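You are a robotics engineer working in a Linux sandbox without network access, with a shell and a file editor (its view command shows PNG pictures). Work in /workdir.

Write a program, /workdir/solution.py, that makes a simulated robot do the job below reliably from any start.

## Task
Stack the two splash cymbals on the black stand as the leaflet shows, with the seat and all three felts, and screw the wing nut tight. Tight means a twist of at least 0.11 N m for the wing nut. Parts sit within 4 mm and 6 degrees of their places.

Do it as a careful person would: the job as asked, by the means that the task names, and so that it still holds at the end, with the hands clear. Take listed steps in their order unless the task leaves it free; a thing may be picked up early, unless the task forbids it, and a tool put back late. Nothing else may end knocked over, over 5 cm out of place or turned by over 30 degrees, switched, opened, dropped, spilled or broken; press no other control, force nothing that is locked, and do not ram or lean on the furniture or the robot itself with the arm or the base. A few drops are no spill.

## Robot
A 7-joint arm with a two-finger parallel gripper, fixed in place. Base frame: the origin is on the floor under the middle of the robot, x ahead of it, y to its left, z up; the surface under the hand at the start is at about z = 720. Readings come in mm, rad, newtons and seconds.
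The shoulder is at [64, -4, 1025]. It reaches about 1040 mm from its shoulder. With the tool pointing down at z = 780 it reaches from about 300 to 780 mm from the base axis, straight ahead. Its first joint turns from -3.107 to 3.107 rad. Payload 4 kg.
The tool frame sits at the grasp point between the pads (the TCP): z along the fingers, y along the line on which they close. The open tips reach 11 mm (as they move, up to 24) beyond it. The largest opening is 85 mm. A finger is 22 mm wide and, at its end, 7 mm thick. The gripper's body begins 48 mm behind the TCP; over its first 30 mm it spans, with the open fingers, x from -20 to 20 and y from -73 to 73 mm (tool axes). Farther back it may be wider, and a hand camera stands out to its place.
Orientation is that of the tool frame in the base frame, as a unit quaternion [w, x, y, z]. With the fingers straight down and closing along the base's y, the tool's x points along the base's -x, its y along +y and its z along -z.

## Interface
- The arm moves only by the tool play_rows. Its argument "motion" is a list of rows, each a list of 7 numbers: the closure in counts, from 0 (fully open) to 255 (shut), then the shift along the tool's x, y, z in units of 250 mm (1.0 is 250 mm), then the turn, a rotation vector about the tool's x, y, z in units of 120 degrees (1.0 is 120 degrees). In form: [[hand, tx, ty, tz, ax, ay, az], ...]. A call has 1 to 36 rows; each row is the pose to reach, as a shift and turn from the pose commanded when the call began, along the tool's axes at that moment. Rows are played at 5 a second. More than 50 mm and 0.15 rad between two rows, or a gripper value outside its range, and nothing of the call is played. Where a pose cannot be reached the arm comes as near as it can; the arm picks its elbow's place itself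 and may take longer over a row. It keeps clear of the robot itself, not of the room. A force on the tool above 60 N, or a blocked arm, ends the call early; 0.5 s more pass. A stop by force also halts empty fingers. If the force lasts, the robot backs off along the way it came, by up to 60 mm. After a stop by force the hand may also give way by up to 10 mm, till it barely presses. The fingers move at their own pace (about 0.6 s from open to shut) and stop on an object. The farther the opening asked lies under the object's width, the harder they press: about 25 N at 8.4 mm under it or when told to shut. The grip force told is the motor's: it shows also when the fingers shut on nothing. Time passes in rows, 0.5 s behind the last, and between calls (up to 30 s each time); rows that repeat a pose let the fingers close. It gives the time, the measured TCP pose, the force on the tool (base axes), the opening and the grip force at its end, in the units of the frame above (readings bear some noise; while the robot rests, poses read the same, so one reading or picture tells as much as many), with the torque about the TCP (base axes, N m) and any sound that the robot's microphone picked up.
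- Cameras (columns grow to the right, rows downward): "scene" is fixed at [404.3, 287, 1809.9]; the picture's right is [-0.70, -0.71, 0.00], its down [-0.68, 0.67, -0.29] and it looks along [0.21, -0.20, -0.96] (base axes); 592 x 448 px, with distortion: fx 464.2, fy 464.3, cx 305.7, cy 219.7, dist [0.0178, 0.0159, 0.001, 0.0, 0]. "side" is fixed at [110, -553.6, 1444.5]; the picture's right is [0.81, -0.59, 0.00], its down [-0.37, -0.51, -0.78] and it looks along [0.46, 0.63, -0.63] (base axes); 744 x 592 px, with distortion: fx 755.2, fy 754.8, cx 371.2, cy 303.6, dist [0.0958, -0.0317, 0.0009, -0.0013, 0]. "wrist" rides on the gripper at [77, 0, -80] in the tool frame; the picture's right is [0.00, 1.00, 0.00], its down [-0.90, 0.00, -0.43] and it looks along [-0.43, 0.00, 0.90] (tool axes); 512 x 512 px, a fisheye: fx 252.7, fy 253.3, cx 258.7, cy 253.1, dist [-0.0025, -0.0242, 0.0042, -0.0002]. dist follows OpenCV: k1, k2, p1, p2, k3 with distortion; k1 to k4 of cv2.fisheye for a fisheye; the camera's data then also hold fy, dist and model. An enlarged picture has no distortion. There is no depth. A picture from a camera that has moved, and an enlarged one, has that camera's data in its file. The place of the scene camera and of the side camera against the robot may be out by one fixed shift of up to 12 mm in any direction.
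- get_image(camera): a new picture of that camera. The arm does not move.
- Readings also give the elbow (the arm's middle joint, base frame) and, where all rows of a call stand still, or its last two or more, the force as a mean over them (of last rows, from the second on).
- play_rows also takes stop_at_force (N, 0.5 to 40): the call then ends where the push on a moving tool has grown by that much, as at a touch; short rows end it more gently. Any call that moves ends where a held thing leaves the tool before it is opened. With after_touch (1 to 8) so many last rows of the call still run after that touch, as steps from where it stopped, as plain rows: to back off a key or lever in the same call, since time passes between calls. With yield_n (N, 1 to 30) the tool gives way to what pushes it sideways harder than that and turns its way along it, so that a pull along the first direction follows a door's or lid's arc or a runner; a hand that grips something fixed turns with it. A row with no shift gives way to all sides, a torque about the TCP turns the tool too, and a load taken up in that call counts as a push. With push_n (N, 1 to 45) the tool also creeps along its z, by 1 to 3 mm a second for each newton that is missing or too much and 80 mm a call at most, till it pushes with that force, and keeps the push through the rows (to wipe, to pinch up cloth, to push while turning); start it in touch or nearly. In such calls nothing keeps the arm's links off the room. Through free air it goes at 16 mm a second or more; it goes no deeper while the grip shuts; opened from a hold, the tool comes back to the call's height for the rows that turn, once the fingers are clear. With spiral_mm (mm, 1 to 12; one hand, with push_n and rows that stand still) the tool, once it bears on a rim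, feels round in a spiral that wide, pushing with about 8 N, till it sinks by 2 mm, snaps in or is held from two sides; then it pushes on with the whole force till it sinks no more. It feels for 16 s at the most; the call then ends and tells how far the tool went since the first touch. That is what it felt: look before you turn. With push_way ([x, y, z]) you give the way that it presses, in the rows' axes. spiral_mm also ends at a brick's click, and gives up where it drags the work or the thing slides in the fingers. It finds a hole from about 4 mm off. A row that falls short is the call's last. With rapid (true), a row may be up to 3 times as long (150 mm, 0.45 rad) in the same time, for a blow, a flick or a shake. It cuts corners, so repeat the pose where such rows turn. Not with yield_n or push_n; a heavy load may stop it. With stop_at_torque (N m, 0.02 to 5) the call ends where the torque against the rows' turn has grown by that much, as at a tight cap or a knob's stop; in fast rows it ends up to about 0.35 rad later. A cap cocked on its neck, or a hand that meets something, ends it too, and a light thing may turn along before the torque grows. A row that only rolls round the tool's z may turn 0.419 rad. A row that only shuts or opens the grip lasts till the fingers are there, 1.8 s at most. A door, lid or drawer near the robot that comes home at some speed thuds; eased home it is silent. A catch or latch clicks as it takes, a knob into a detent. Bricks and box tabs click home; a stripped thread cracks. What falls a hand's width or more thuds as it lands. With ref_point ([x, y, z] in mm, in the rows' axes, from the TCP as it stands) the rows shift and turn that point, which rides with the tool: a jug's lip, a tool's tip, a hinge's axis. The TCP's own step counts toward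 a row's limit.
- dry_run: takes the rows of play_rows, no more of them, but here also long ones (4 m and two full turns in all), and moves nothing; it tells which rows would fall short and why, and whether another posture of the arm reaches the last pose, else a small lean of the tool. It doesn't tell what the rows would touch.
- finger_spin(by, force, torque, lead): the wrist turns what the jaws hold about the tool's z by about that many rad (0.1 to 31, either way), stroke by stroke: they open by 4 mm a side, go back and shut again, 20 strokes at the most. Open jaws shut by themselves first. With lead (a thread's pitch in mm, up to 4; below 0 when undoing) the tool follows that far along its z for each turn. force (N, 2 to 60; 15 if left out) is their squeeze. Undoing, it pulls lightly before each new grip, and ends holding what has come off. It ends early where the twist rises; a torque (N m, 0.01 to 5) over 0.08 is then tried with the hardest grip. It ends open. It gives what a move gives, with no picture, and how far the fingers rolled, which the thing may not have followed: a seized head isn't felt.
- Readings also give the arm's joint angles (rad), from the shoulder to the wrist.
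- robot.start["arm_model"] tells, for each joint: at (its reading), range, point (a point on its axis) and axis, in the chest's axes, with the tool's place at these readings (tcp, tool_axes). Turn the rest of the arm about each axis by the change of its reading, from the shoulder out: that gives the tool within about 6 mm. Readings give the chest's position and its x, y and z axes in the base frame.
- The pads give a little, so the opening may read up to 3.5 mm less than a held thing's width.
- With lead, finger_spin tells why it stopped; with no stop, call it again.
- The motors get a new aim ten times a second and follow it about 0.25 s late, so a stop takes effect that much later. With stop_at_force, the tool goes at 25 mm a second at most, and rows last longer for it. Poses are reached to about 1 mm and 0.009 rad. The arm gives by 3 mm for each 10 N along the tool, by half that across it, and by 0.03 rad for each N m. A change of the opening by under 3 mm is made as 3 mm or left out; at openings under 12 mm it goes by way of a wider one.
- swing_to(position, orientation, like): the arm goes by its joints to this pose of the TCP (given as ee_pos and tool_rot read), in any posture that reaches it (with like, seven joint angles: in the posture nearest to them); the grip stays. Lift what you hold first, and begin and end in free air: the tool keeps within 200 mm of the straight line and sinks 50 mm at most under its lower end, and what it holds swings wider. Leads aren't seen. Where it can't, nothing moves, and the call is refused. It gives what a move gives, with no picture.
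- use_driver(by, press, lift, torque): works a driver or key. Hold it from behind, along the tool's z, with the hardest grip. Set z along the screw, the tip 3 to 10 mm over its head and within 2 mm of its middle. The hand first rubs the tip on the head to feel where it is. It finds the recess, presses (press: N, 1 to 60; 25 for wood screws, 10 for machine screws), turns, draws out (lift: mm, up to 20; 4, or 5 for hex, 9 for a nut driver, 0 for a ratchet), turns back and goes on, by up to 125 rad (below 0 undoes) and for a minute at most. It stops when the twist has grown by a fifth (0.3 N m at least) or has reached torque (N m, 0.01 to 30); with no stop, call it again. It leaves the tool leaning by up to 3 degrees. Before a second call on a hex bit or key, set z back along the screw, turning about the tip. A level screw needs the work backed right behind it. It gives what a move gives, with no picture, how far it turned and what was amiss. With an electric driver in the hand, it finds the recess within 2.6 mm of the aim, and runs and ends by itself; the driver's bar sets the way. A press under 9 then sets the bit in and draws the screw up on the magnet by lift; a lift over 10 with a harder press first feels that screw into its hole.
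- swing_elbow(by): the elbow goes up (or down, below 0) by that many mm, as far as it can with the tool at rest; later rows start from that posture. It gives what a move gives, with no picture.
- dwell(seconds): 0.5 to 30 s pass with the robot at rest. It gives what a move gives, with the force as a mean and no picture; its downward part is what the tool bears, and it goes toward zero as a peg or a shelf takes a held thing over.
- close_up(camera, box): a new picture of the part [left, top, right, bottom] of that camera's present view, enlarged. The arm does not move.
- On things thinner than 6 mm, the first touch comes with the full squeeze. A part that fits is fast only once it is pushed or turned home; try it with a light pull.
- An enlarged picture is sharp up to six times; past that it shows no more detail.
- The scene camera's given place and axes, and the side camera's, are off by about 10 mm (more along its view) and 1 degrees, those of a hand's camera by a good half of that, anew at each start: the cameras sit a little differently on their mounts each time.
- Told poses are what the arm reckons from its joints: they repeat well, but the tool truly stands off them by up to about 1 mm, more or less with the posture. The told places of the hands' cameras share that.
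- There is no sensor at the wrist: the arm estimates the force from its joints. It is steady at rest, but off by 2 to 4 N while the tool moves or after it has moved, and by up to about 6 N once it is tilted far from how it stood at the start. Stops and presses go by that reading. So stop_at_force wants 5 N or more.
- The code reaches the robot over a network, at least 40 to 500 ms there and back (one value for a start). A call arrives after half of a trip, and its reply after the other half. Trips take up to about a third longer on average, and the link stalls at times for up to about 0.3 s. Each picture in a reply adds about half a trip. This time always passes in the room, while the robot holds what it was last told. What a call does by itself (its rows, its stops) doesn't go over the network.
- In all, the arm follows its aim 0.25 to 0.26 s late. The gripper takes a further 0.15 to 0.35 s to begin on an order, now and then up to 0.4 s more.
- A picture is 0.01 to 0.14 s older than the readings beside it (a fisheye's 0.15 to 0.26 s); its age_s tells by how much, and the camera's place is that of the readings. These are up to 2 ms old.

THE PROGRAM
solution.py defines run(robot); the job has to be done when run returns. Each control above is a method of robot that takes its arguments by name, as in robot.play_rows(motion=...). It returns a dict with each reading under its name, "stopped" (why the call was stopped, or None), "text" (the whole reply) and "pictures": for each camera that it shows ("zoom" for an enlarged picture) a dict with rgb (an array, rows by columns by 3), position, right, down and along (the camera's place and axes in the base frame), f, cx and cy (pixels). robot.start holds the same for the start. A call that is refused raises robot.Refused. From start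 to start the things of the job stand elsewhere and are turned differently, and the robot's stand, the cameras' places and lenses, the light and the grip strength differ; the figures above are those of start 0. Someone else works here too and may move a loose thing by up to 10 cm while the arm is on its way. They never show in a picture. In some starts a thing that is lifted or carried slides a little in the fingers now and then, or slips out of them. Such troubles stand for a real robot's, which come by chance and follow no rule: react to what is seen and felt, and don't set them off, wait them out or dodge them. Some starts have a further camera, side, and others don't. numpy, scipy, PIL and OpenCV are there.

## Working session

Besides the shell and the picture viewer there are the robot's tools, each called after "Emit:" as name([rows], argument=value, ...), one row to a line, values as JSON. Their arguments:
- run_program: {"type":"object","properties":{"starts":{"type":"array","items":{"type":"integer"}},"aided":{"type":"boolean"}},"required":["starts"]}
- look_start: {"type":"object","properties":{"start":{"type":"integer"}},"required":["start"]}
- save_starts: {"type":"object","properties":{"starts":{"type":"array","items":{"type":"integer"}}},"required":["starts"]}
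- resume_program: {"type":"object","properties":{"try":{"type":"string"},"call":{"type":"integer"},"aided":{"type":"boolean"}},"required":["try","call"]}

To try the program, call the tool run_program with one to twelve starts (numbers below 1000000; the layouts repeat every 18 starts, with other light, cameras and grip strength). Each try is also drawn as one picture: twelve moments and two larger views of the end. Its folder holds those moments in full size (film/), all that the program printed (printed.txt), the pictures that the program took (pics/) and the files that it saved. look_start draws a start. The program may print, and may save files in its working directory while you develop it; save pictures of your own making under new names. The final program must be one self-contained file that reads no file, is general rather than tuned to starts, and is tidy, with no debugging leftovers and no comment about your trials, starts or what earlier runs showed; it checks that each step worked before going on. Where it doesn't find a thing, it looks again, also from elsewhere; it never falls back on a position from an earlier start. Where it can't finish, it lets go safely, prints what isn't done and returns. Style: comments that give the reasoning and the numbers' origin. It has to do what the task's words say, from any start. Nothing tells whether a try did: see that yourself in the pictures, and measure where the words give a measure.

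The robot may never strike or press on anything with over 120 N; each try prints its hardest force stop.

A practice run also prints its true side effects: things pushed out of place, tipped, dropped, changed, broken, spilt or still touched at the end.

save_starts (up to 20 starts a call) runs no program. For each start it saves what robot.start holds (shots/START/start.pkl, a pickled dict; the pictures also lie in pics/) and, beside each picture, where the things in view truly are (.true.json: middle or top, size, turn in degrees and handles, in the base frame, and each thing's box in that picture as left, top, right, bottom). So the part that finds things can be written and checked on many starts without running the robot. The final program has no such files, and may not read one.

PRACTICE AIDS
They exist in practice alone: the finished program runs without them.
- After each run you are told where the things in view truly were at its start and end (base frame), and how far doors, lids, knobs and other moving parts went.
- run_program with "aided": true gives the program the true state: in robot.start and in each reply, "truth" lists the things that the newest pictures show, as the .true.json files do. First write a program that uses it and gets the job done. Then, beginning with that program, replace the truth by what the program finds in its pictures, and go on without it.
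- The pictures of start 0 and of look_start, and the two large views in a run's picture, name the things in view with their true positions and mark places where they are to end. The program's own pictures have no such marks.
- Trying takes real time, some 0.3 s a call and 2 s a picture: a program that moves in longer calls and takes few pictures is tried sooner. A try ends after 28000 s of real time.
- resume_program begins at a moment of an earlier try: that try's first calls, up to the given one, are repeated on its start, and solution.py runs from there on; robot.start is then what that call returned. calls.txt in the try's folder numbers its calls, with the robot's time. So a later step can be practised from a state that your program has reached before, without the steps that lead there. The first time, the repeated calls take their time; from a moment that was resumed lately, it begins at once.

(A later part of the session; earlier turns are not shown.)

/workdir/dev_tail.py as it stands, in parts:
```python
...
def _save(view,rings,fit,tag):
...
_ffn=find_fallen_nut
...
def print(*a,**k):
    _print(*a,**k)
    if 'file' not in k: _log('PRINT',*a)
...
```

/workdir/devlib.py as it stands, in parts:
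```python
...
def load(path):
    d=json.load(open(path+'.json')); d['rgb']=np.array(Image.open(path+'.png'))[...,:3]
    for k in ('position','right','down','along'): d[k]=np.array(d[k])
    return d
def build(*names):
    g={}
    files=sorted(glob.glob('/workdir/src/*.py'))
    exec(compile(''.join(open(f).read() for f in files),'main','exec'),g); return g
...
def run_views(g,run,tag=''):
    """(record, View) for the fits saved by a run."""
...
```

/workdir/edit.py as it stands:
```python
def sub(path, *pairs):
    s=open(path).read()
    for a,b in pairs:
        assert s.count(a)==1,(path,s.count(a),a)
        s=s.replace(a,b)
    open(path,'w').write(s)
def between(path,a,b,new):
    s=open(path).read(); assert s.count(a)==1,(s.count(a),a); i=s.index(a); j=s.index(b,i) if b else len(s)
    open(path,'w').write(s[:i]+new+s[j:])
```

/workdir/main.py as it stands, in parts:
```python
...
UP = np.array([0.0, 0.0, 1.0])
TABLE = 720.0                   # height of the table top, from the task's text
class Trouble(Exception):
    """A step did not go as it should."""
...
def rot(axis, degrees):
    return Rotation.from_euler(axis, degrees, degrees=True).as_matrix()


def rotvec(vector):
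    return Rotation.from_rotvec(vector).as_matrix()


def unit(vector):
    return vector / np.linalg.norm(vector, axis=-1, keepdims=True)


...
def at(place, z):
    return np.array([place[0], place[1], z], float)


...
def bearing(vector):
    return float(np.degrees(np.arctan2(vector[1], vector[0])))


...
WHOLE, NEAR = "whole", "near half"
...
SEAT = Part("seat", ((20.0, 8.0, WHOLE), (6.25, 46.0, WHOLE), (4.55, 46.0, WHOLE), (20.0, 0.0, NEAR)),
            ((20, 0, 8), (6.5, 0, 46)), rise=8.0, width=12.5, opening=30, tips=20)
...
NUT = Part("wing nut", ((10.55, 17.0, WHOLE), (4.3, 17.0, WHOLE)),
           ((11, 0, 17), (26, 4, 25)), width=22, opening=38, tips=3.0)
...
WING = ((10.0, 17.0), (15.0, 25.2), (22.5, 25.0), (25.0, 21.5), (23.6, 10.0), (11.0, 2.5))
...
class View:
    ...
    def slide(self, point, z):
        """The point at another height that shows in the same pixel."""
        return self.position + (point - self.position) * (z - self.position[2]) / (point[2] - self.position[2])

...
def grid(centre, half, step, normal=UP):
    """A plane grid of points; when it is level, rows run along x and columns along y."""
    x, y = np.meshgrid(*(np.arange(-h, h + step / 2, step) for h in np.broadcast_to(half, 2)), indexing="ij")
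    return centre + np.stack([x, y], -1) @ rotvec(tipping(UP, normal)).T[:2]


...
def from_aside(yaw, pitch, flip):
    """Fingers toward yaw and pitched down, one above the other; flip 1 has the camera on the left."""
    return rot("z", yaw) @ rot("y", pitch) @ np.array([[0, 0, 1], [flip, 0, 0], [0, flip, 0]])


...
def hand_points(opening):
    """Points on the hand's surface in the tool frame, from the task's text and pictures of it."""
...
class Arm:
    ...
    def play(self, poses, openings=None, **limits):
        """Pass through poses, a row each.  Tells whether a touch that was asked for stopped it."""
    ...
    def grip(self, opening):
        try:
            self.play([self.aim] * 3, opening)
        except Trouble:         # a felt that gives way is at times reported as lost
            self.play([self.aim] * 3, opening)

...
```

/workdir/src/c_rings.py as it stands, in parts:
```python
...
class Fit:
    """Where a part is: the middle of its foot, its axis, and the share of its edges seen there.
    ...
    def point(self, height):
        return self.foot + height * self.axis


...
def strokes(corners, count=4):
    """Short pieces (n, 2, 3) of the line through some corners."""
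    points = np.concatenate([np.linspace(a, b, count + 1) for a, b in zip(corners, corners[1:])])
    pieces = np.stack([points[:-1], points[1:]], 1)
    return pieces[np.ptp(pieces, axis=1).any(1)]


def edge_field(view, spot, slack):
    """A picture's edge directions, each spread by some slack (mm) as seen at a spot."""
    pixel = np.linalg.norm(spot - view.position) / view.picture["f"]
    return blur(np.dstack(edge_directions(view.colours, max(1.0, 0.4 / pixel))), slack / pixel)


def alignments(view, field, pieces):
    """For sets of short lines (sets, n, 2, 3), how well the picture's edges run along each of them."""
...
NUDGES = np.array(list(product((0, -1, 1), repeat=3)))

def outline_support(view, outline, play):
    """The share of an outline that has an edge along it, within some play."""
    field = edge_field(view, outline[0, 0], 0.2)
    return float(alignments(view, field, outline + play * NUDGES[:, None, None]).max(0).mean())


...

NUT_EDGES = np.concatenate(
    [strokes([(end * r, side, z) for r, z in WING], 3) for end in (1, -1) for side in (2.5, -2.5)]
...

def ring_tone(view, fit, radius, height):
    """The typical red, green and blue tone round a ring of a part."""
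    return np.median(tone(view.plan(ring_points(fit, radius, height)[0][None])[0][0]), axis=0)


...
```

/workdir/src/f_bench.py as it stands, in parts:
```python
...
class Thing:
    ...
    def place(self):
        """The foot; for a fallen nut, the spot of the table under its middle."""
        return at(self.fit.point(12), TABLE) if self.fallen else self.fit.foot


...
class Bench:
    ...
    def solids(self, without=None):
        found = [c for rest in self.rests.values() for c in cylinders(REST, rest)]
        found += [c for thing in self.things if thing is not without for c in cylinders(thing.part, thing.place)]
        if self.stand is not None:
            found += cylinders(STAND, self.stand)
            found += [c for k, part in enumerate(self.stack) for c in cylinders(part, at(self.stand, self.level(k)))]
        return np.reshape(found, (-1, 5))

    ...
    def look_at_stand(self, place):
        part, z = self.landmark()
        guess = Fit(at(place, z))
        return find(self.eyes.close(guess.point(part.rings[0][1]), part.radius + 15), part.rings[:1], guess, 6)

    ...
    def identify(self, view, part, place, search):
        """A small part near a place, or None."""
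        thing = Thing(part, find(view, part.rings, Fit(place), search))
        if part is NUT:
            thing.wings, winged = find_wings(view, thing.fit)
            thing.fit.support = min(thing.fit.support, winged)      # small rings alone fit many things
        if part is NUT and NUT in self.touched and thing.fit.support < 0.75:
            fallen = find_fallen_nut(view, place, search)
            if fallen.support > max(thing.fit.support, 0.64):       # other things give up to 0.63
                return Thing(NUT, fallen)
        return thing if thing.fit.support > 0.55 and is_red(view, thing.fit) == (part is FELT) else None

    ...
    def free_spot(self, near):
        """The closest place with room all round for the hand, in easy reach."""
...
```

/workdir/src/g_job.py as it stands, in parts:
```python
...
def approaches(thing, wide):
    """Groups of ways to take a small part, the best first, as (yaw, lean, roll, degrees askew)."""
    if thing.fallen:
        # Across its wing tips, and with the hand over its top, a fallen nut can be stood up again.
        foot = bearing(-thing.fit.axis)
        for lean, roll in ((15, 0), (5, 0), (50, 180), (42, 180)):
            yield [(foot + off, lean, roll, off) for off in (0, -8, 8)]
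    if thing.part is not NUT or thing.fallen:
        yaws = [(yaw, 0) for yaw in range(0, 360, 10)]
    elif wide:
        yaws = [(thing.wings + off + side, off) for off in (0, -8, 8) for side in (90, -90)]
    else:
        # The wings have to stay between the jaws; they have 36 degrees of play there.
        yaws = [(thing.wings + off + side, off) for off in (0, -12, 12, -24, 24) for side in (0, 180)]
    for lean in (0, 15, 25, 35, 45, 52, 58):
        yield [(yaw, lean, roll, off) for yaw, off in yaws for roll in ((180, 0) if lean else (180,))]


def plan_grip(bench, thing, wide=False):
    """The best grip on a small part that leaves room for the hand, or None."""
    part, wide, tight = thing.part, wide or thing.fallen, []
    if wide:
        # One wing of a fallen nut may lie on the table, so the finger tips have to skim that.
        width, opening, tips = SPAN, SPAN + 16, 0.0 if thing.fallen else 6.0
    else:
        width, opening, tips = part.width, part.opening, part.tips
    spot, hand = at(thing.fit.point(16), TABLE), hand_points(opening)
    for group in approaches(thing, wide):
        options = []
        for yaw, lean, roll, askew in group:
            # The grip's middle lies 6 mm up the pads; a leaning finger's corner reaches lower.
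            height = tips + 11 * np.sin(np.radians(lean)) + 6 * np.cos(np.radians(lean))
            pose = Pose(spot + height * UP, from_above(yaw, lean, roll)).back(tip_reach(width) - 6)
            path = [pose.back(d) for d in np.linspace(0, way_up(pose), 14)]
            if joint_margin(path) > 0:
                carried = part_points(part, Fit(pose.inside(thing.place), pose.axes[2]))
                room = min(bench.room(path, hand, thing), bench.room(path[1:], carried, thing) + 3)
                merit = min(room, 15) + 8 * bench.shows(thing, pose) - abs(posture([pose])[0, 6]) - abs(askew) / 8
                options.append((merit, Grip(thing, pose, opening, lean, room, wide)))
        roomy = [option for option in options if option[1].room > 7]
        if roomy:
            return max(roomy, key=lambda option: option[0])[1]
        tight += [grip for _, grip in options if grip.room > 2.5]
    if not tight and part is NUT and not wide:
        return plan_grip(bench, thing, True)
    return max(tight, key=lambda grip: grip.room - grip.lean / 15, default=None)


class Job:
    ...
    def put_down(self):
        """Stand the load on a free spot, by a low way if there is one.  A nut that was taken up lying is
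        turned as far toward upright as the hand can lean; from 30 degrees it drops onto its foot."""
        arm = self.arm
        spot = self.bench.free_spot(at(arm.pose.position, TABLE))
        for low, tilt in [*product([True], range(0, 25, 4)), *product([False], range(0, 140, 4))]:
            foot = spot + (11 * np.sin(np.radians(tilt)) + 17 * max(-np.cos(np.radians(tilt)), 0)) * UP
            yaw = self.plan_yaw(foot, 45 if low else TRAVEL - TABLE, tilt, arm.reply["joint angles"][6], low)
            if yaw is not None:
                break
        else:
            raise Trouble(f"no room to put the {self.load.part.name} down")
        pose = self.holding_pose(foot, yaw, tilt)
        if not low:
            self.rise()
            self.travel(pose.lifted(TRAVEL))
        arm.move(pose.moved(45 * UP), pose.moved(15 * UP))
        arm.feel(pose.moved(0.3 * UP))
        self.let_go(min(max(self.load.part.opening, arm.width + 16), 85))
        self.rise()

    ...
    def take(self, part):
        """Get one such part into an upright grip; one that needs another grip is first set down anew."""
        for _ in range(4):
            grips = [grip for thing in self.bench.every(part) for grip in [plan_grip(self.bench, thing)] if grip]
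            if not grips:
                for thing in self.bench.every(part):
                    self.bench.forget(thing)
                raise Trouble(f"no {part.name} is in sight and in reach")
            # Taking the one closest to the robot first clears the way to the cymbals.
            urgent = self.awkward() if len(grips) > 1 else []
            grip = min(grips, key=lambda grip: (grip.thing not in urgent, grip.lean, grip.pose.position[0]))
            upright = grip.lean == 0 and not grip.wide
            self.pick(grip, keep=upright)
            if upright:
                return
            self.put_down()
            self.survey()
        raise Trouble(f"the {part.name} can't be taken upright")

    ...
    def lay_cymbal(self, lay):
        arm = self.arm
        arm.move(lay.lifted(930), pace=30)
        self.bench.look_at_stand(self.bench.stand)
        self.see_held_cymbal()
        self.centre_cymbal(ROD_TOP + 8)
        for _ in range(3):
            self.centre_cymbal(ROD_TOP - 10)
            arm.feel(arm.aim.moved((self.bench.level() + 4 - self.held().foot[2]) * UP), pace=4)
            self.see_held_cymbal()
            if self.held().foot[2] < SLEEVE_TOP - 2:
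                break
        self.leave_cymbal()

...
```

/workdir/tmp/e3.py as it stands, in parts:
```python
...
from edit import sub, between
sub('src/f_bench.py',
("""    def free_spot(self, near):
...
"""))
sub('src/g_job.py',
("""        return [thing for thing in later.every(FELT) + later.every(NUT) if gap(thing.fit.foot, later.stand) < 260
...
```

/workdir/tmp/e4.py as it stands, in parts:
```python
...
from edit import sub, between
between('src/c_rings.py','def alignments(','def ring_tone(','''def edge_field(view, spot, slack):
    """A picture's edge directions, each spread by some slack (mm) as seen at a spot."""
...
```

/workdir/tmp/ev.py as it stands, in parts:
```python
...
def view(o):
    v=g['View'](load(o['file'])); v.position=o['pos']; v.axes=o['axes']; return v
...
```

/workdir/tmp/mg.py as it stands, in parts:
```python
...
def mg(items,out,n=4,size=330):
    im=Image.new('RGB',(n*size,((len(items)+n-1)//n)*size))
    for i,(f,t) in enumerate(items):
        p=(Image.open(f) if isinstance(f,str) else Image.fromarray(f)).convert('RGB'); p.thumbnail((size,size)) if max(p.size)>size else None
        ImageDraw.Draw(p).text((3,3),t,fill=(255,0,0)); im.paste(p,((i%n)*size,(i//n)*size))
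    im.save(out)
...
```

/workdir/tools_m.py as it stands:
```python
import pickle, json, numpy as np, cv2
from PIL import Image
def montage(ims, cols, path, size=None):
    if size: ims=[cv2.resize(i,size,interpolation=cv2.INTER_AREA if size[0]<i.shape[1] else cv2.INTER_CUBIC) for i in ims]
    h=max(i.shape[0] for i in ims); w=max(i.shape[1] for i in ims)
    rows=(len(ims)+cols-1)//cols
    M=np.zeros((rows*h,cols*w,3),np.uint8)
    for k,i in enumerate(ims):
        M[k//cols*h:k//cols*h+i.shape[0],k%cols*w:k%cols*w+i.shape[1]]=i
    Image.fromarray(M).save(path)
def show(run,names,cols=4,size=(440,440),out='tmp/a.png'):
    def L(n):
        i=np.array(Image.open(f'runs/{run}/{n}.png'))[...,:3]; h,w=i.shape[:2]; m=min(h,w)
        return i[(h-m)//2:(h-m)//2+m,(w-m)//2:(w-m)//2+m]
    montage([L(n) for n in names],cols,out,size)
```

```bash
cd /workdir && cat dev_tail.py && ls runs | tail -30 && ls runs/027_start96 | head -20 && grep -v "FIND" runs/027_start96/log.txt | cut -c1-260 | head -40
```

```text
# ================= development logging (not part of the program)
import sys as _sys, pickle as _pk, time as _tm, traceback as _tb
from PIL import Image as _Im
np.set_printoptions(precision=1, suppress=True, linewidth=200)
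_L=open('log.txt','w'); _S={'truth':{}, 'n':0, 't':0, 'last':None, 'job':None}
def _log(*a): print('%6.1f'%_S['t'],*a,file=_L,flush=True)
def _who(k=2):
    f=_sys._getframe(k); out=[]
    while f and len(out)<3:
        n=f.f_code.co_name
        if n not in('play','read','<listcomp>','w','<lambda>','_wrap','call'): out.append(n)
        f=f.f_back
    return '<'.join(out)
def _truth(rep):
    T=rep.get('truth')
    if not T: return
    seen=_S['truth']
    for t in T:
        if 'rest' in t['name']: continue
        key=(t['name'],tuple(t['centre']),t.get('tilt'))
        if key not in seen:
            seen[key]=1; _log('      TRUE',t['name'],t['centre'],'tilt',t.get('tilt'),'yaw',t.get('yaw'),t.get('foot_top_z'))
    _S['last']=T
class _Rob:
    def __init__(s,r): s._r=r; s.start=r.start; s.Refused=r.Refused; s.k=0
    def __getattr__(s,n):
        f=getattr(s._r,n)
        def call(**kw):
            s.k+=1
            try: rep=f(**kw)
            except s.Refused as e: _log('REFUSED',n,e); raise
            _S['t']=rep.get('t',_S['t'])
            if n in('get_image','close_up'):
                _S['pic']=s.k
                _log('#%d'%s.k,n,kw.get('camera'),kw.get('box',''),_who())
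            else:
                ex={k:v for k,v in kw.items() if k not in('motion','position','orientation','like')}
                _log('#%d'%s.k,_who(),len(kw.get('motion',[])),ex or '','p',rep['ee_pos'],'F',rep['contact_force'],'Tz',rep['torque'][2],'w',rep['gripper_width'],rep['gripper_force'],'q3/7',rep['joint angles'][2],rep['joint angles'][6],('STOP '+rep['stopped']) if rep['stopped'] else '')
                if any(w in rep['text'] for w in('thud','crack','click','sound','heard')) or 'spiral_mm' in kw: _log('      TEXT',rep['text'][-400:].replace('\n',' | '))
            _truth(rep)
            return rep
        return call
_find=find
def _save(view,rings,fit,tag):
    im=view.colours.astype(np.uint8).copy()
    for r,h,seen in rings:
        P,Sp=ring_points(fit,r,h,36)
        if seen!=WHOLE: P=P[(Sp*(view.position-P)).sum(1)>0]
        for u in view.project(P):
            if np.abs(u).max()<1e4: cv2.circle(im,(int(round(u[0])),int(round(u[1]))),1,(0,255,255),-1)
    _S['n']+=1; _Im.fromarray(im).save('f%03d_%s.jpg'%(_S['n'],tag),quality=85)
    _DATA.append(dict(n=_S['n'],pic=_S.get('pic'),tag=tag,rings=rings,picture={k:v for k,v in view.picture.items() if k!='rgb'},foot=fit.foot,axis=fit.axis,support=fit.support,pos=view.position,axes=view.axes,truth=_S['last'],tool=(_S['job'].arm.pose.position,_S['job'].arm.pose.axes)))
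_DATA=[]
def _name(rings):
    for p in (STAND,SEAT,FELT,NUT,LARGE,SMALL):
        if rings[0]==p.rings[0]: return p.name.split()[-1 if p is NUT else 0]
    return 'tip'
def find(view,rings,guess,search,**k):
    F=_find(view,rings,guess,search,**k); w=_who(); tag=_name(rings)
    if 'find_nut' in w: return F
    _save(view,rings,F,w.split('<')[0]+'_'+tag); _DATA[-1].update(guess=(guess.foot,guess.axis),search=search,k=k)
    _log('   FIND f%03d'%_S['n'],w,tag,F.foot,'d',F.foot-guess.foot,'tilt %.1f sup %.2f'%(F.tilt,F.support)); return F
_ffn=find_fallen_nut
def find_fallen_nut(view,place,search):
    F=_ffn(view,place,search); _save(view,NUT.rings+((11,0,WHOLE),),F,'fallen'); _DATA[-1].update(guess=(place,UP),search=search)
    _log('   FALLEN f%03d'%_S['n'],_who(),F.point(12),'dir %.0f tilt %.0f sup %.2f'%(bearing(F.axis),F.tilt,F.support)); return F
def _wrap(cls,name,show):
    f=getattr(cls,name)
    def w(self,*a,**k):
        t0=_tm.process_time(); r=f(self,*a,**k); show(self,a,r,_tm.process_time()-t0); return r
    setattr(cls,name,w)
_wrap(Bench,'update',lambda s,a,r,dt:_log('   BENCH',s.stand,[(t.part.name.split()[0],t.place[:2].round().tolist(),'FALLEN' if t.fallen else t.wings) for t in s.things],'cpu %.1f'%dt))
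_pg=plan_grip
def plan_grip(b,t,wide=False):
    r=_pg(b,t,wide); _log('   GRIP',t.part.name,t.fit.foot,r and (r.lean,round(r.room),posture([r.pose])[0])); return r
_wrap(Job,'plan_cymbal',lambda s,a,r,dt:_log('   CYMBAL',r and (bearing(r[0].axes[:,2]),bearing(r[2].axes[:,2]),r[3],posture([r[0],r[2]]).tolist()),'cpu %.1f'%dt))
_wrap(Job,'see_held_cymbal',lambda s,a,r,dt:_log('   HELD',s.held().foot,'tilt %.1f'%s.held().tilt,'rod',s.bench.stand[:2]))
_wrap(Job,'plan_yaw',lambda s,a,r,dt:r is not None and _log('   PLAN_YAW',a,r,'cpu %.1f'%dt))
_wrap(Job,'is_on',lambda s,a,r,dt:_log('   IS_ON',a[0].name,r))
def _fn(s,a,r,dt): _log('   NUT',r and (r.fit.foot,round(r.fit.support,2),r.wings))
_wrap(Job,'find_nut',_fn)
_init=Job.__init__
def _ji(s,r): _S['job']=s; _init(s,r)
Job.__init__=_ji
_print=print
def print(*a,**k):
    _print(*a,**k)
    if 'file' not in k: _log('PRINT',*a)
_run=run
def run(robot):
    try: _run(_Rob(robot))
    except BaseException:
        _log(_tb.format_exc()); _print(_tb.format_exc()[-600:])
    finally:
        j=_S['job']; _log('MOUNT',j.eyes.mount); _pk.dump((_DATA,j.eyes.mount),open('data.pkl','wb'))
        b=j.bench; _Im.fromarray(np.stack([b.bare*120,(b.to_wall<1)*255,(b.to_edge>0)*90+b.seen*90],-1).astype(np.uint8)).save('map.png')
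025_start40
025_start42
025_start44
025_start45
025_start46
025_start49
025_start71
025_start76
025_start83
025_start87
026_start40
026_start42
026_start44
026_start45
026_start71
026_start76
026_start83
026_start87
027_start100
027_start101
027_start90
027_start91
027_start92
027_start93
027_start94
027_start95
027_start96
027_start97
027_start98
027_start99
calls.txt
data.pkl
f001_look_at_stand_stand.jpg
f002_identify_seat.jpg
f003_identify_nut.jpg
f004_identify_seat.jpg
f005_look_at_stand_stand.jpg
f006_identify_seat.jpg
f007_identify_nut.jpg
f008_identify_seat.jpg
f009_look_at_stand_stand.jpg
f010_identify_seat.jpg
f011_identify_seat.jpg
f012_look_at_stand_stand.jpg
f013_identify_seat.jpg
f014_identify_seat.jpg
f015_identify_seat.jpg
f016_identify_seat.jpg
f017_identify_seat.jpg
f018_identify_seat.jpg
   7.4 #1 swing<<genexpr><travel 0  p [400.0, 0.5, 1060.2] F [1.4, 0.9, 1.1] Tz 0.06 w 85.1 0.0 q3/7 0.031 -0.014 
   7.4       TRUE cymbal stand [642.0, 75.0, 795.0] tilt 0 yaw -103.0 [720.0, 871.0]
   7.4       TRUE cymbal seat [476.0, 37.0, 743.0] tilt 0 yaw 171.0 [720.0, 766.0]
   7.4       TRUE cymbal felt [414.0, -95.0, 726.0] tilt 0 yaw -23.0 [720.0, 733.0]
   7.4       TRUE large splash cymbal [630.0, 398.0, 780.0] tilt 0 yaw -126.0 [768.0, 791.0]
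   7.4       TRUE cymbal felt [479.0, -98.0, 726.0] tilt 0 yaw -3.0 [720.0, 733.0]
   7.4       TRUE small splash cymbal [700.0, -224.0, 781.0] tilt 0 yaw -78.0 [771.0, 791.0]
   7.4       TRUE cymbal felt [576.0, 242.0, 726.0] tilt 0 yaw -25.0 [720.0, 733.0]
   7.4       TRUE wing nut [642.0, -99.0, 732.0] tilt 0 yaw 129.0 [720.0, 745.0]
   7.4 #2 get_image wrist  wide<prepare<run
   7.4 #3 close_up wrist [174, 101, 262, 179] close<look_at_stand<find_stand
   7.4 #4 close_up wrist [274, 105, 347, 178] close<find_grey_parts<update
   7.4 #5 close_up wrist [198, 189, 271, 262] close<find_grey_parts<update
   7.4    BENCH [647.4  79.1 720. ] [('large', [634.0, 406.0], 0.0), ('small', [703.0, -223.0], 0.0), ('felt', [481.0, -95.0], 0.0), ('felt', [414.0, -92.0], 0.0), ('felt', [580.0, 249.0], 0.0), ('wing', [644.0, -97.0], 128.0), ('seat', [477.0, 40.0], 0.0)] cp
  14.7 #6 swing<<genexpr><travel 0  p [520.0, -59.8, 939.8] F [1.4, 1.1, -0.8] Tz 0.05 w 85.1 0.0 q3/7 -0.038 1.684 
  14.7 #7 get_image wrist  wide<prepare<run
  25.3 #8 swing<<genexpr><travel 0  p [520.4, 60.0, 939.8] F [0.9, 0.6, 0.9] Tz 0.08 w 85.1 0.0 q3/7 0.044 -1.676 
  25.3 #9 get_image wrist  wide<prepare<run
  25.3 #10 close_up wrist [103, 150, 223, 277] close<look_at_stand<find_stand
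  25.3 #11 close_up wrist [119, 43, 194, 116] close<find_grey_parts<update
  25.3 #12 close_up wrist [258, 149, 339, 229] close<find_grey_parts<update
  25.3    BENCH [643.1  76.3 720. ] [('large', [627.0, 398.0], 0.0), ('felt', [480.0, -99.0], 0.0), ('felt', [575.0, 241.0], 0.0), ('felt', [414.0, -97.0], 0.0), ('wing', [641.0, -99.0], 130.0), ('seat', [475.0, 36.0], 0.0)] cpu 0.9
  33.7 #13 swing<<genexpr><travel 0  p [400.2, -0.3, 1060.0] F [1.1, -0.8, 0.2] Tz 0.13 w 85.1 0.0 q3/7 0.021 0.01 
  33.7 #14 get_image wrist  wide<overlook<survey
  33.7 #15 close_up wrist [173, 101, 263, 180] close<look_at_stand<find_stand
  33.7    BENCH [643.1  76.3 720. ] [('wing', [641.0, -99.0], 130.0), ('seat', [475.0, 36.0], 0.0), ('large', [627.0, 398.0], 0.0), ('small', [702.0, -223.0], 0.0), ('felt', [414.0, -96.0], 0.0), ('felt', [480.0, -99.0], 0.0), ('felt', [574.0, 242.0], 0.0)] cp
  33.7    GRIP seat [475.1  35.9 720. ] (0, 61, array([ 0.1,  0.7,  0. ,  2. ,  0. ,  0.5, -0.1]))
  37.1 #16 swing<<genexpr><travel 0  p [475.8, 36.4, 935.9] F [0.9, 0.1, -1.6] Tz -0.01 w 85.1 0.1 q3/7 -0.007 -0.089 
  39.0 #17 move<pick<take 4  p [474.5, 35.6, 819.5] F [1.5, 0.7, 0.7] Tz 0.05 w 30.4 0.1 q3/7 -0.003 -0.093 
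  39.0 #18 close_up wrist [195, 188, 313, 297] close<sight<pick
  40.2 #19 move<pick<take 2  p [475.1, 34.5, 796.0] F [0.3, 1.1, -0.1] Tz 0.11 w 30.4 0.0 q3/7 -0.003 -0.091 
  42.2 #20 feel<pick<take 7 {'stop_at_force': 8} p [475.3, 34.5, 763.7] F [1.8, 0.4, -0.7] Tz 0.04 w 30.4 0.1 q3/7 -0.002 -0.091 
  42.2 #21 close_up wrist [185, 228, 320, 343] close<sight<pick
  44.1 #22 grip<pick<take 3  p [475.4, 34.8, 764.1] F [0.9, 1.6, -0.5] Tz -0.03 w 12.0 36.0 q3/7 -0.012 -0.08 
  44.1       TRUE cymbal seat [476.0, 35.0, 743.0] tilt 0 yaw 171.0 [720.0, 766.0]
  45.9 #23 move<pick<take 8  p [475.1, 34.9, 917.3] F [-0.6, -0.1, -0.8] Tz 0.03 w 0.0 26.4 q3/7 -0.016 -0.08 STOP stopped in row 7: the held thing left the tool; the commanded pose is now the measured one
  45.9       TRUE cymbal seat [484.0, 57.0, 734.0] tilt 110 yaw 82.0 [705.0, 763.0]
  45.9 PRINT With the seat: stopped in row 7: the held thing left the tool; the commanded pose is now the measured one.  Looking again.
  47.1 #24 grip<withdraw<add 3  p [475.1, 35.0, 917.0] F [-0.1, 1.4, -0.2] Tz 0.01 w 0.0 26.5 q3/7 -0.016 -0.08 
  47.1       TRUE cymbal seat [484.0, 55.0, 733.0] tilt 109 yaw 82.0 [703.0, 764.0]
```

```bash
cd /workdir && cat x_drop.py devlib.py tmp/mg.py edit.py
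```

```text
def _run(robot):
    job=Job(robot); arm=job.arm; job.prepare(); job.survey()
    rng=np.random.default_rng(int(abs(job.bench.stand[0]*10)))
    drops=0
    for k in range(12):
        try:
            if k: job.withdraw()
            job.survey(); job.take(NUT)
            print('TAKEN upright after',drops)
            if drops==4: job.put_down(); break
            spot=job.bench.free_spot(at(arm.pose.position,TABLE))
            job.travel(Pose(at(spot,TRAVEL),from_above(bearing(spot-SHOULDER)+rng.uniform(-90,90))))
            p=Pose(at(spot,830),arm.aim.axes@rot('x',rng.uniform(15,40)*rng.choice([-1,1])))
            arm.move(p); job.let_go(85); arm.move(arm.aim.lifted(TRAVEL)); drops+=1
            print('DROPPED')
        except Trouble as t: print(t)
import json, pickle, glob, numpy as np, cv2, sys, time
from PIL import Image
from tools_m import montage
np.set_printoptions(precision=2, suppress=True, linewidth=170)
def load(path):
    d=json.load(open(path+'.json')); d['rgb']=np.array(Image.open(path+'.png'))[...,:3]
    for k in ('position','right','down','along'): d[k]=np.array(d[k])
    return d
def build(*names):
    g={}
    files=sorted(glob.glob('/workdir/src/*.py'))
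    exec(compile(''.join(open(f).read() for f in files),'main','exec'),g); return g
S13=[20,21,22,23,25,26,29,30,31,32,34,35]
def wrists(s): return [load(f[:-4]) for f in sorted(glob.glob(f'/workdir/runs/013_start{s}/pics/*_wrist.png'))]
def truth13(s): return pickle.load(open(f'/workdir/runs/013_start{s}/truth.pkl','rb'))
def overlay(g,view,items,scale=1,box=None):
    im=cv2.resize(view.colours.astype(np.uint8),None,fx=scale,fy=scale,interpolation=cv2.INTER_CUBIC).copy()
    for rings,fit in items:
        for r,h,seen in rings:
            P,S=g['ring_points'](fit,r,h,48)
            f=(S*(view.position-P)).sum(1)
            if seen==g['NEAR']: P=P[f>0]
            for u in (view.project(P)+.5)*scale-.5:
                if np.abs(u).max()<1e4: cv2.circle(im,(int(round(u[0])),int(round(u[1]))),1,(0,255,255),-1)
    return im
def run_views(g,run,tag=''):
    """(record, View) for the fits saved by a run."""
    D,M=pickle.load(open(f'/workdir/runs/{run}/data.pkl','rb'))
    J=[(f[:-5],json.load(open(f))) for f in sorted(glob.glob(f'/workdir/runs/{run}/pics/*_zoom.json'))]
    k=0
    for d in D:
        q=d['picture']
        for j in range(k,len(J)):
            p=J[j][1]
            if all(np.allclose(p[a],q[a],atol=t) for a,t in (('along',2e-3),('position',.2),('f',.2),('cx',.2),('cy',.2))): k=j; break
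        else: continue
        if d['tag'].startswith(tag):
            v=g['View'](load(J[k][0])); v.position=d['pos']; v.axes=d['axes']; yield d,v
import sys,glob,re; sys.path.insert(0,'/workdir')
from PIL import Image, ImageDraw
def mg(items,out,n=4,size=330):
    im=Image.new('RGB',(n*size,((len(items)+n-1)//n)*size))
    for i,(f,t) in enumerate(items):
        p=(Image.open(f) if isinstance(f,str) else Image.fromarray(f)).convert('RGB'); p.thumbnail((size,size)) if max(p.size)>size else None
        ImageDraw.Draw(p).text((3,3),t,fill=(255,0,0)); im.paste(p,((i%n)*size,(i//n)*size))
    im.save(out)
if __name__=='__main__':
    items=[]
    for a in sys.argv[1:]:
        r,n=a.split(':'); items.append((glob.glob(f'runs/{r}/f{int(n):03d}_*')[0],a))
    mg(items,'tmp/m.png')
def sub(path, *pairs):
    s=open(path).read()
    for a,b in pairs:
        assert s.count(a)==1,(path,s.count(a),a)
        s=s.replace(a,b)
    open(path,'w').write(s)
def between(path,a,b,new):
    s=open(path).read(); assert s.count(a)==1,(s.count(a),a); i=s.index(a); j=s.index(b,i) if b else len(s)
    open(path,'w').write(s[:i]+new+s[j:])
```

```bash
cd /workdir && sed -n '/47.1 #24/,$p' runs/027_start96/log.txt | grep -v "#" | cut -c1-200 | head -24; ls runs/027_start96/pics | head -40; python3 - <<'E'
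import sys,glob; sys.path.insert(0,'tmp')
from mg import mg
fs=sorted(glob.glob('runs/027_start96/f0*_identify_seat.jpg'))
mg([(f,f.split('/')[-1][:4]) for f in fs[4:16]],'tmp/m.png',4,330)
E
```

```text
  47.1       TRUE cymbal seat [484.0, 55.0, 733.0] tilt 109 yaw 82.0 [703.0, 764.0]
  52.4    FIND f012 look_at_stand<find_stand<update stand [643.1  74.1 720. ] d [-0.  -2.3  0. ] tilt 0.0 sup 0.79
  52.4    FIND f013 identify<find_grey_parts<update seat [456.8  50.7 720. ] d [-11.2  -7.3   0. ] tilt 0.0 sup 0.26
  52.4    FIND f014 identify<find_grey_parts<update seat [489.8  59.2 720. ] d [-22.2  11.2   0. ] tilt 0.0 sup 0.12
  52.4    FIND f015 identify<find_grey_parts<update seat [522.5 398.7 720. ] d [12.5  2.7  0. ] tilt 0.0 sup 0.15
  52.4    FIND f016 identify<find_grey_parts<update seat [ 625.4 -244.9  720. ] d [-12.6  21.1   0. ] tilt 0.0 sup 0.13
  52.4    FIND f017 identify<find_grey_parts<update seat [ 632.4 -229.   720. ] d [-5.6 -9.   0. ] tilt 0.0 sup 0.15
  52.4    FIND f018 identify<find_grey_parts<update seat [523.6 413.9 720. ] d [  9.6 -28.1   0. ] tilt 0.0 sup 0.12
  52.4    BENCH [643.1  76.3 720. ] [('wing', [641.0, -99.0], 130.0), ('large', [627.0, 397.0], 0.0), ('small', [702.0, -224.0], 0.0), ('felt', [414.0, -97.0], 0.0), ('felt', [480.0, -99.0], 0.0), ('f
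  58.0       TRUE leaflet [910.0, 304.0, 853.0] tilt 0 yaw -83.0 [720.0, 985.0]
  58.0    FIND f019 find_rod<is_on<add seat [641.1  72.4 805. ] d [-2.  -3.9  0. ] tilt 0.0 sup 0.45
  58.0    FIND f020 find_rod<is_on<add seat [640.7  72.6 805. ] d [-0.4  0.1  0. ] tilt 0.7 sup 0.33
  58.0    FIND f021 find_rod<is_on<add tip [641.9  72.5 871. ] d [ 1.2 -0.   0. ] tilt 0.0 sup 0.88
  58.0    IS_ON seat False
  61.6    FIND f022 look_at_stand<find_stand<update stand [642.8  74.4 720. ] d [-0.3 -2.   0. ] tilt 0.0 sup 0.78
  61.6    FIND f023 identify<find_grey_parts<update seat [456.7  51.  720. ] d [-11.3  -7.    0. ] tilt 0.0 sup 0.24
  61.6    FIND f024 identify<find_grey_parts<update seat [495.8  46.  720. ] d [-16.2  -2.    0. ] tilt 0.0 sup 0.27
  61.6    FIND f025 identify<find_grey_parts<update seat [522.7 394.2 720. ] d [12.7 -9.8  0. ] tilt 0.0 sup 0.14
  61.6    FIND f026 identify<find_grey_parts<update seat [ 626.8 -251.7  720. ] d [-11.2  12.3   0. ] tilt 0.0 sup 0.13
  61.6    FIND f027 identify<find_grey_parts<update seat [ 634.9 -210.2  720. ] d [18.9 13.8  0. ] tilt 0.0 sup 0.19
  61.6    BENCH [643.1  76.3 720. ] [('wing', [641.0, -99.0], 130.0), ('large', [627.0, 397.0], 0.0), ('small', [702.0, -224.0], 0.0), ('felt', [414.0, -96.0], 0.0), ('felt', [479.0, -99.0], 0.0), ('f
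  66.5    FIND f028 look_at_stand<find_stand<update stand [638.7  74.8 720. ] d [-4.4 -1.5  0. ] tilt 0.0 sup 0.50
  66.5    FIND f029 identify<find_grey_parts<update seat [611.7  21.9 720. ] d [27.7 17.9  0. ] tilt 0.0 sup 0.14
  66.5    BENCH [643.1  76.3 720. ] [('wing', [641.0, -99.0], 130.0), ('large', [627.0, 397.0], 0.0), ('small', [700.0, -226.0], 0.0), ('felt', [478.0, -101.0], 0.0), ('felt', [412.0, -99.0], 0.0), ('
000_scene.json
000_scene.png
000_side.json
000_side.png
000_wrist.json
000_wrist.png
003_wrist.json
003_wrist.png
004_zoom.json
004_zoom.png
005_zoom.json
005_zoom.png
006_zoom.json
006_zoom.png
009_wrist.json
009_wrist.png
012_wrist.json
012_wrist.png
013_zoom.json
013_zoom.png
014_zoom.json
014_zoom.png
015_zoom.json
015_zoom.png
018_wrist.json
018_wrist.png
019_zoom.json
019_zoom.png
023_zoom.json
023_zoom.png
026_zoom.json
026_zoom.png
035_wrist.json
035_wrist.png
036_zoom.json
036_zoom.png
037_zoom.json
037_zoom.png
038_zoom.json
038_zoom.png
```

View /workdir/tmp/m.png

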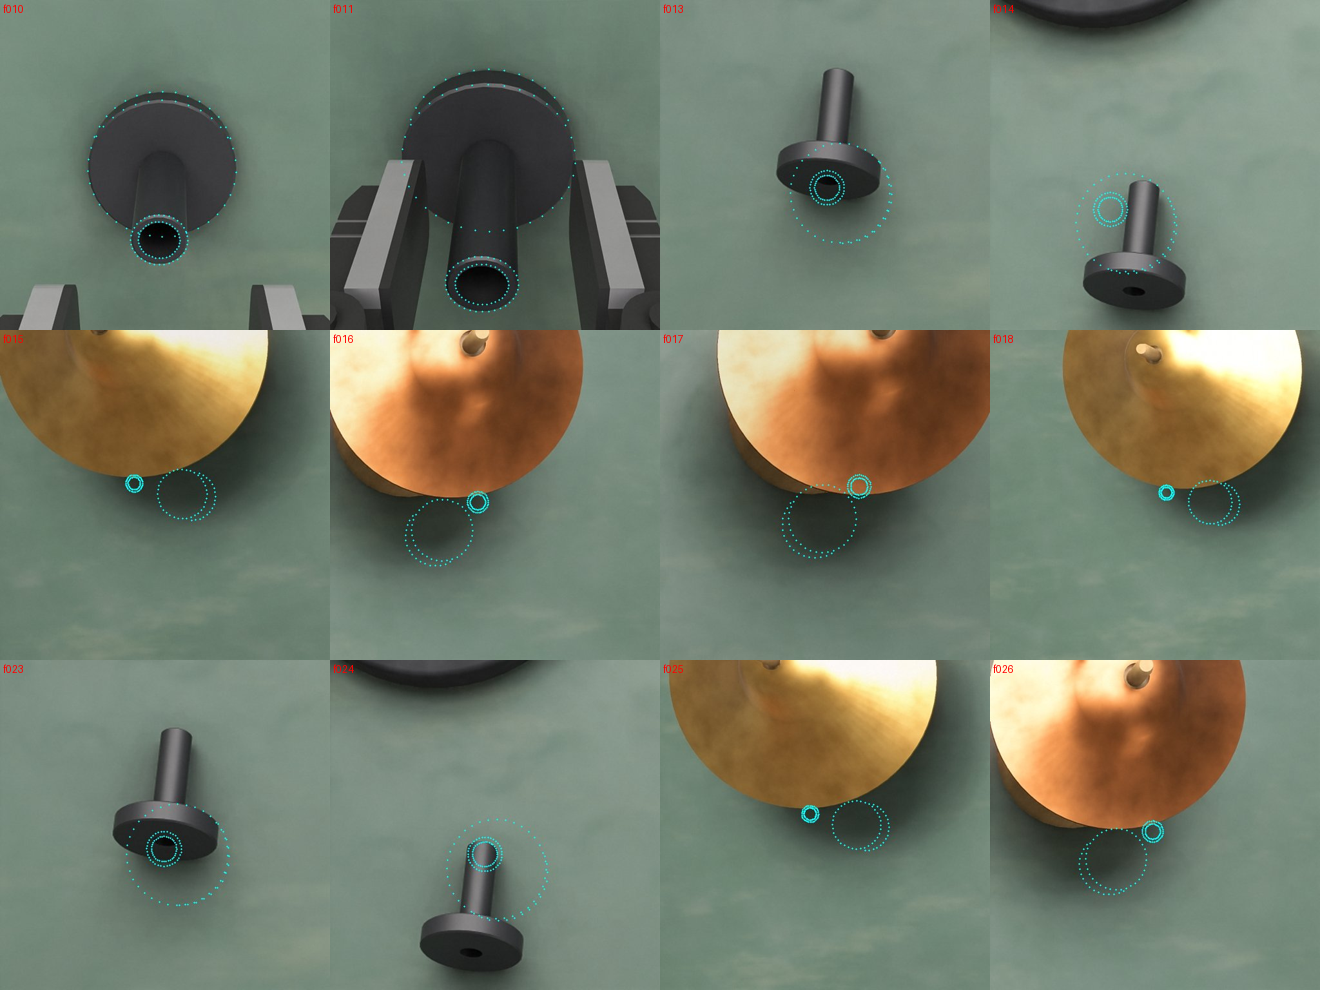

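```bash
cd /workdir && cp -r src src_v4 && python3 - <<'E'
from edit import *
between('src/c_rings.py','NUT_EDGES = np.concatenate(','def ring_tone',
'''# The parts that may fall over, as tubes: (radius, bore, from, to).
TUBES = {NUT: ((10.8, 4.3, 0, 17),), SEAT: ((20.0, 4.55, 0, 8), (6.25, 4.55, 8, 46))}
# How they then lie: the height of the axis at 12 mm from the foot, and (pitch, rolls).  The nut rests on its
# side, rolled by up to 20 degrees onto a wing, or on its head; the seat on its disc's rim and its sleeve's end.
LYING = {NUT: (11.0, ((0, (-18, 0, 18)), (44, (0,)))), SEAT: (17.4, ((20, (0,)),))}
EDGES = {part: np.concatenate(
    [strokes([(end * r, side, z) for r, z in WING], 3) for end in (1, -1) for side in (2.5, -2.5) if part is NUT]
    + [strokes([(r * np.cos(a), r * np.sin(a), z) for a in np.linspace(0, 2 * np.pi, 17 if r < 15 else 33)], 1)
       for radius, bore, *ends in tubes for r in (radius, bore) for z in ends]) for part, tubes in TUBES.items()}


def outline(part, sight):
    """The edges of a part that show from a direction of its own frame, about the point 12 mm up its axis."""
    side = unit(np.cross(sight, UP) + 1e-9)
    flanks = [strokes([r * side + low * UP, r * side + high * UP], (high - low) // 4)
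              for radius, _, low, high in TUBES[part] for r in (radius, -radius)]
    edges = np.concatenate([EDGES[part], *flanks])
    # An edge is hidden where the line of sight from it passes through a tube or a wing.
    x, y, z = (edges.mean(1) + np.arange(1.5, 40, 1.5)[:, None, None] * sight).T
    hidden = np.any([(np.hypot(x, y) < radius - 0.4) & (z > low + 0.2) & (z < high - 0.2)
                     for radius, _, low, high in TUBES[part]], axis=0)
    if part is NUT:
        hidden |= (np.abs(y) < 2.3) & np.all([(r1 - r0) * (z - z0) < (z1 - z0) * (np.abs(x) - r0)
                                              for (r0, z0), (r1, z1) in zip(WING, WING[1:] + WING[:1])], axis=0)
    return edges[~hidden.any(1)] - 12 * UP


def find_fallen(view, part, place, search):
    """The best fit of a nut or seat that lies on its side near a place."""
    fields = {slack: edge_field(view, place, slack) for slack in (1.2, 0.8, 0.5, 0.3)}
    height, attitudes = LYING[part]

    def in_view(middle, frame):
        return outline(part, unit(view.position - middle) @ frame)

    def best_of(middles, frames, slack):
        middles = middles.reshape(-1, 3)
        pieces = in_view(middles.mean(0), frames[0]) @ frames.transpose(0, 2, 1)[:, None]
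        sets = (middles[:, None, None, None] + pieces).reshape(-1, *pieces.shape[1:])
        scores = alignments(view, fields[slack], sets).mean(1)
        return scores.max(), middles[scores.argmax() // len(frames)], frames[scores.argmax() % len(frames)]

    places, guesses, fits = grid(place + height * UP, search, 2.5), [], []
    for pitch, rolls in attitudes:
        frames = [from_aside(yaw, pitch, 1) @ rot("z", roll) for yaw in range(0, 360, 10) for roll in rolls]
        guesses += sorted((best_of(places, frame[None], 1.2) for frame in frames), key=lambda guess: guess[0])[-4:]
    for _, middle, frame in guesses:
        for step in (1.2, 1.2, 0.8, 0.8, 0.5, 0.5, 0.3, 0.3):
            ways = np.array([*view.axes.T[:2], 0.02 * (middle - view.position)])     # right, down, farther
            _, middle, frame = best_of(middle + step * NUDGES @ ways, rotvec(0.06 * step * NUDGES) @ frame, step)
        support = outline_support(view, middle + in_view(middle, frame) @ frame.T, 0.35)
        fits.append(Fit(view.slide(middle, place[2] + height) - 12 * frame[:, 2], frame[:, 2], support))
    return max(fits, key=lambda fit: fit.support)


''')
sub('src/c_rings.py',
('''def outline_support(view, outline, play):
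    """The share of an outline that has an edge along it, within some play."""
    field = edge_field(view, outline[0, 0], 0.2)
    return float(alignments(view, field, outline + play * NUDGES[:, None, None]).max(0).mean())''',
'''def outline_support(view, pieces, play):
    """The share of an outline that has an edge along it, within some play."""
    field = edge_field(view, pieces[0, 0], 0.2)
    return float(alignments(view, field, pieces + play * NUDGES[:, None, None]).max(0).mean())'''))
sub('src/f_bench.py',
('for a fallen nut, the spot','for a fallen part, the spot'),
('''        if part is NUT and NUT in self.touched and thing.fit.support < 0.75:
            fallen = find_fallen_nut(view, place, search)''','''        if part in LYING and part in self.touched and thing.fit.support < 0.75:
            fallen = find_fallen(view, part, place, search)'''),
('return Thing(NUT, fallen)','return Thing(part, fallen)'))
sub('src/g_job.py',
('''    if thing.fallen:
        # Across its wing tips, and with the hand over its top, a fallen nut can be stood up again.
        foot = bearing(-thing.fit.axis)
        for lean, roll in ((15, 0), (5, 0), (50, 180), (42, 180)):
            yield [(foot + off, lean, roll, off) for off in (0, -8, 8)]
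    if thing.part is not NUT or thing.fallen:
''','''    if thing.fallen:
        # Across wing tips or sleeve, and with the hand over its top, a fallen part can be stood up again.
        along = [(bearing(-thing.fit.axis) + off, off) for off in (0, -8, 8)]
        for lean, roll in ((15, 0), (5, 0), (50, 180), (42, 180)):
            yield [(yaw, lean, roll, off) for yaw, off in along]
    if thing.fallen and thing.part is SEAT:
        yaws = along
    elif thing.fallen or thing.part is not NUT:
'''),
('''    part, wide, tight = thing.part, wide or thing.fallen, []
''','''    part, tight = thing.part, []
    wide = wide or (thing.fallen and part is NUT)
'''),
('''        width, opening, tips = part.width, part.opening, part.tips
    spot, hand = at(thing.fit.point(16), TABLE), hand_points(opening)
''','''        width, opening, tips = part.width, part.opening, 1.5 if thing.fallen else part.tips
    spot, hand = at(thing.fit.point(30 if part is SEAT else 16), TABLE), hand_points(opening)    # sleeve or wings
'''),
('''        """Stand the load on a free spot, by a low way if there is one.  A nut that was taken up lying is
        turned as far toward upright as the hand can lean; from 30 degrees it drops onto its foot."""
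        arm = self.arm
        spot = self.bench.free_spot(at(arm.pose.position, TABLE))
        for low, tilt in [*product([True], range(0, 25, 4)), *product([False], range(0, 140, 4))]:
            foot = spot + (11 * np.sin(np.radians(tilt)) + 17 * max(-np.cos(np.radians(tilt)), 0)) * UP
''','''        """Stand the load on a free spot, by a low way if there is one.  A part that was taken up lying is turned as
        far toward upright as the hand can lean; the nut drops onto its foot from 30 degrees, the seat from 55."""
        arm, part = self.arm, self.load.part
        spot = self.bench.free_spot(at(arm.pose.position, TABLE))
        radius, _, height = part.solids[0]
        steepest = 48 if part is SEAT else 24
        for low, tilt in [*product([True], range(0, steepest + 1, 4)), *product([False], range(0, 140, 4))]:
            foot = spot + (radius * np.sin(np.radians(tilt)) + height * max(-np.cos(np.radians(tilt)), 0)) * UP
'''),
('f"no room to put the {self.load.part.name} down"','f"no room to put the {part.name} down"'),
('min(max(self.load.part.opening, arm.width + 16), 85)','min(max(part.opening, arm.width + 16), 85)'),
('upright = grip.lean == 0 and not grip.wide\n','upright = grip.lean == 0 and not (grip.wide or grip.thing.fallen)\n'),
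('''        self.bench.look_at_stand(self.bench.stand)
''','''        if self.bench.look_at_stand(self.bench.stand).support < 0.25:      # the held cymbal hides a part of it
            raise Trouble("the stand is not where it was")
'''))
sub('dev_tail.py',
('''_ffn=find_fallen_nut
def find_fallen_nut(view,place,search):
    F=_ffn(view,place,search); _save(view,NUT.rings+((11,0,WHOLE),),F,'fallen');''','''_ffn=find_fallen
def find_fallen(view,part,place,search):
    F=_ffn(view,part,place,search); _save(view,tuple((r,z,WHOLE) for R,b,*e in TUBES[part] for r in (R,b) for z in e),F,'fallen');'''))
E
cat > tmp/fs.py <<'E'
import sys; sys.path.insert(0,'/workdir')
from devlib import *
g=build()
for d,v in run_views(g,sys.argv[1],'identify_seat'):
    if d['n']>int(sys.argv[2]): break
    t=time.time(); F=g['find_fallen'](v,g['SEAT'],d['guess'][0],d['search'])
    print(d['n'],'up %.2f'%d['support'],F.point(23),'dir %.0f tilt %.0f sup %.2f'%(g['bearing'](F.axis),F.tilt,F.support),'%.1fs'%(time.time()-t))
E
python3 tmp/fs.py 027_start96 70
```

```text
2 up 0.19 [649.26 -78.71 734.81] dir 29 tilt 104 sup 0.27 1.1s
4 up 0.84 [477.55  53.76 730.46] dir 74 tilt 129 sup 0.48 1.0s
6 up 0.28 [650.02 -83.14 734.59] dir 44 tilt 105 sup 0.31 1.1s
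8 up 0.84 [468.79  42.82 729.71] dir 128 tilt 134 sup 0.57 0.9s
10 up 0.92 [467.97  35.22 730.32] dir 178 tilt 130 sup 0.68 0.6s
11 up 0.88 [471.31  29.35 730.22] dir -156 tilt 131 sup 0.47 0.5s
13 up 0.26 [482.73  52.69 733.87] dir -3 tilt 109 sup 0.91 1.0s
14 up 0.12 [485.59  35.38 736.21] dir -96 tilt 96 sup 0.42 0.9s
15 up 0.15 [523.83 396.27 733.06] dir -167 tilt 113 sup 0.38 1.1s
16 up 0.13 [ 628.44 -251.16  732.7 ] dir -179 tilt 115 sup 0.36 1.1s
17 up 0.15 [ 623.48 -237.12  730.63] dir -75 tilt 128 sup 0.20 1.0s
18 up 0.12 [514.06 410.33 733.62] dir -173 tilt 110 sup 0.38 1.1s
23 up 0.24 [482.68  53.21 733.73] dir -3 tilt 109 sup 0.91 1.0s
24 up 0.27 [487.38  32.12 735.49] dir -96 tilt 100 sup 0.41 1.0s
25 up 0.14 [513.93 409.13 733.54] dir -172 tilt 111 sup 0.39 1.1s
26 up 0.13 [ 627.92 -236.16  732.66] dir -180 tilt 116 sup 0.40 1.1s
27 up 0.19 [ 621.01 -255.12  733.09] dir -174 tilt 113 sup 0.34 1.1s
29 up 0.14 [596.16  21.76 734.74] dir -137 tilt 104 sup 0.52 1.1s
31 up 0.26 [948.3   81.01 734.91] dir 75 tilt 103 sup 0.61 1.1s
32 up 0.16 [412.53 401.17 732.55] dir 20 tilt 116 sup 0.40 1.0s
33 up 0.22 [898.77  94.2  734.92] dir 74 tilt 103 sup 0.54 1.1s
34 up 0.15 [464.66 346.46 734.7 ] dir -102 tilt 104 sup 0.48 1.1s
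35 up 0.13 [ 648.08 -270.65  735.53] dir 4 tilt 100 sup 0.38 0.9s
37 up 0.25 [480.4   54.29 733.76] dir -3 tilt 109 sup 0.84 0.9s
38 up 0.24 [480.61  54.05 733.82] dir -4 tilt 109 sup 0.85 1.1s
39 up 0.26 [480.65  54.09 733.83] dir -4 tilt 109 sup 0.85 0.8s
40 up 0.18 [360.79 124.76 730.89] dir -67 tilt 126 sup 0.36 1.0s
41 up 0.24 [590.39  83.99 735.57] dir -37 tilt 100 sup 0.39 1.0s
42 up 0.19 [627.76 -18.37 731.11] dir -91 tilt 125 sup 0.49 1.1s
43 up 0.16 [ 660.68 -303.1   733.28] dir -132 tilt 112 sup 0.35 1.1s
44 up 0.23 [ 640.7  -267.92  732.44] dir -141 tilt 117 sup 0.28 1.2s
46 up 0.22 [485.57  53.52 733.9 ] dir -3 tilt 109 sup 0.88 1.0s
47 up 0.23 [484.2   71.64 732.32] dir 97 tilt 117 sup 0.40 1.2s
48 up 0.19 [ 312.91 -169.51  734.34] dir 155 tilt 106 sup 0.40 0.9s
49 up 0.12 [523.31 445.21 734.93] dir 166 tilt 103 sup 0.40 1.1s
50 up 0.20 [485.57  53.57 733.93] dir -3 tilt 108 sup 0.88 1.0s
51 up 0.15 [519.05 417.91 733.6 ] dir 177 tilt 110 sup 0.38 1.1s
52 up 0.19 [ 342.72 -126.76  732.31] dir -107 tilt 118 sup 0.38 1.0s
53 up 0.17 [ 636.36 -246.34  731.93] dir -66 tilt 120 sup 0.29 0.9s
55 up 0.26 [483.04  52.93 733.92] dir -3 tilt 108 sup 0.91 0.9s
56 up 0.30 [486.05  34.12 736.09] dir -95 tilt 97 sup 0.47 1.1s
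57 up 0.13 [514.1  409.05 733.78] dir -173 tilt 109 sup 0.37 1.1s
58 up 0.12 [513.59 414.84 733.98] dir -175 tilt 108 sup 0.39 1.3s
59 up 0.18 [ 628.18 -224.69  732.51] dir 179 tilt 116 sup 0.34 1.1s
64 up 0.24 [482.71  52.76 733.94] dir -3 tilt 108 sup 0.91 1.1s
65 up 0.28 [485.69  33.99 735.98] dir -95 tilt 97 sup 0.48 1.0s
66 up 0.15 [514.22 407.69 733.53] dir -172 tilt 111 sup 0.38 1.2s
67 up 0.12 [ 620.69 -256.58  733.11] dir -173 tilt 113 sup 0.36 1.1s
68 up 0.11 [513.73 409.84 733.78] dir -174 tilt 109 sup 0.38 1.3s
69 up 0.19 [ 618.81 -239.21  732.46] dir 179 tilt 117 sup 0.36 1.1s
```

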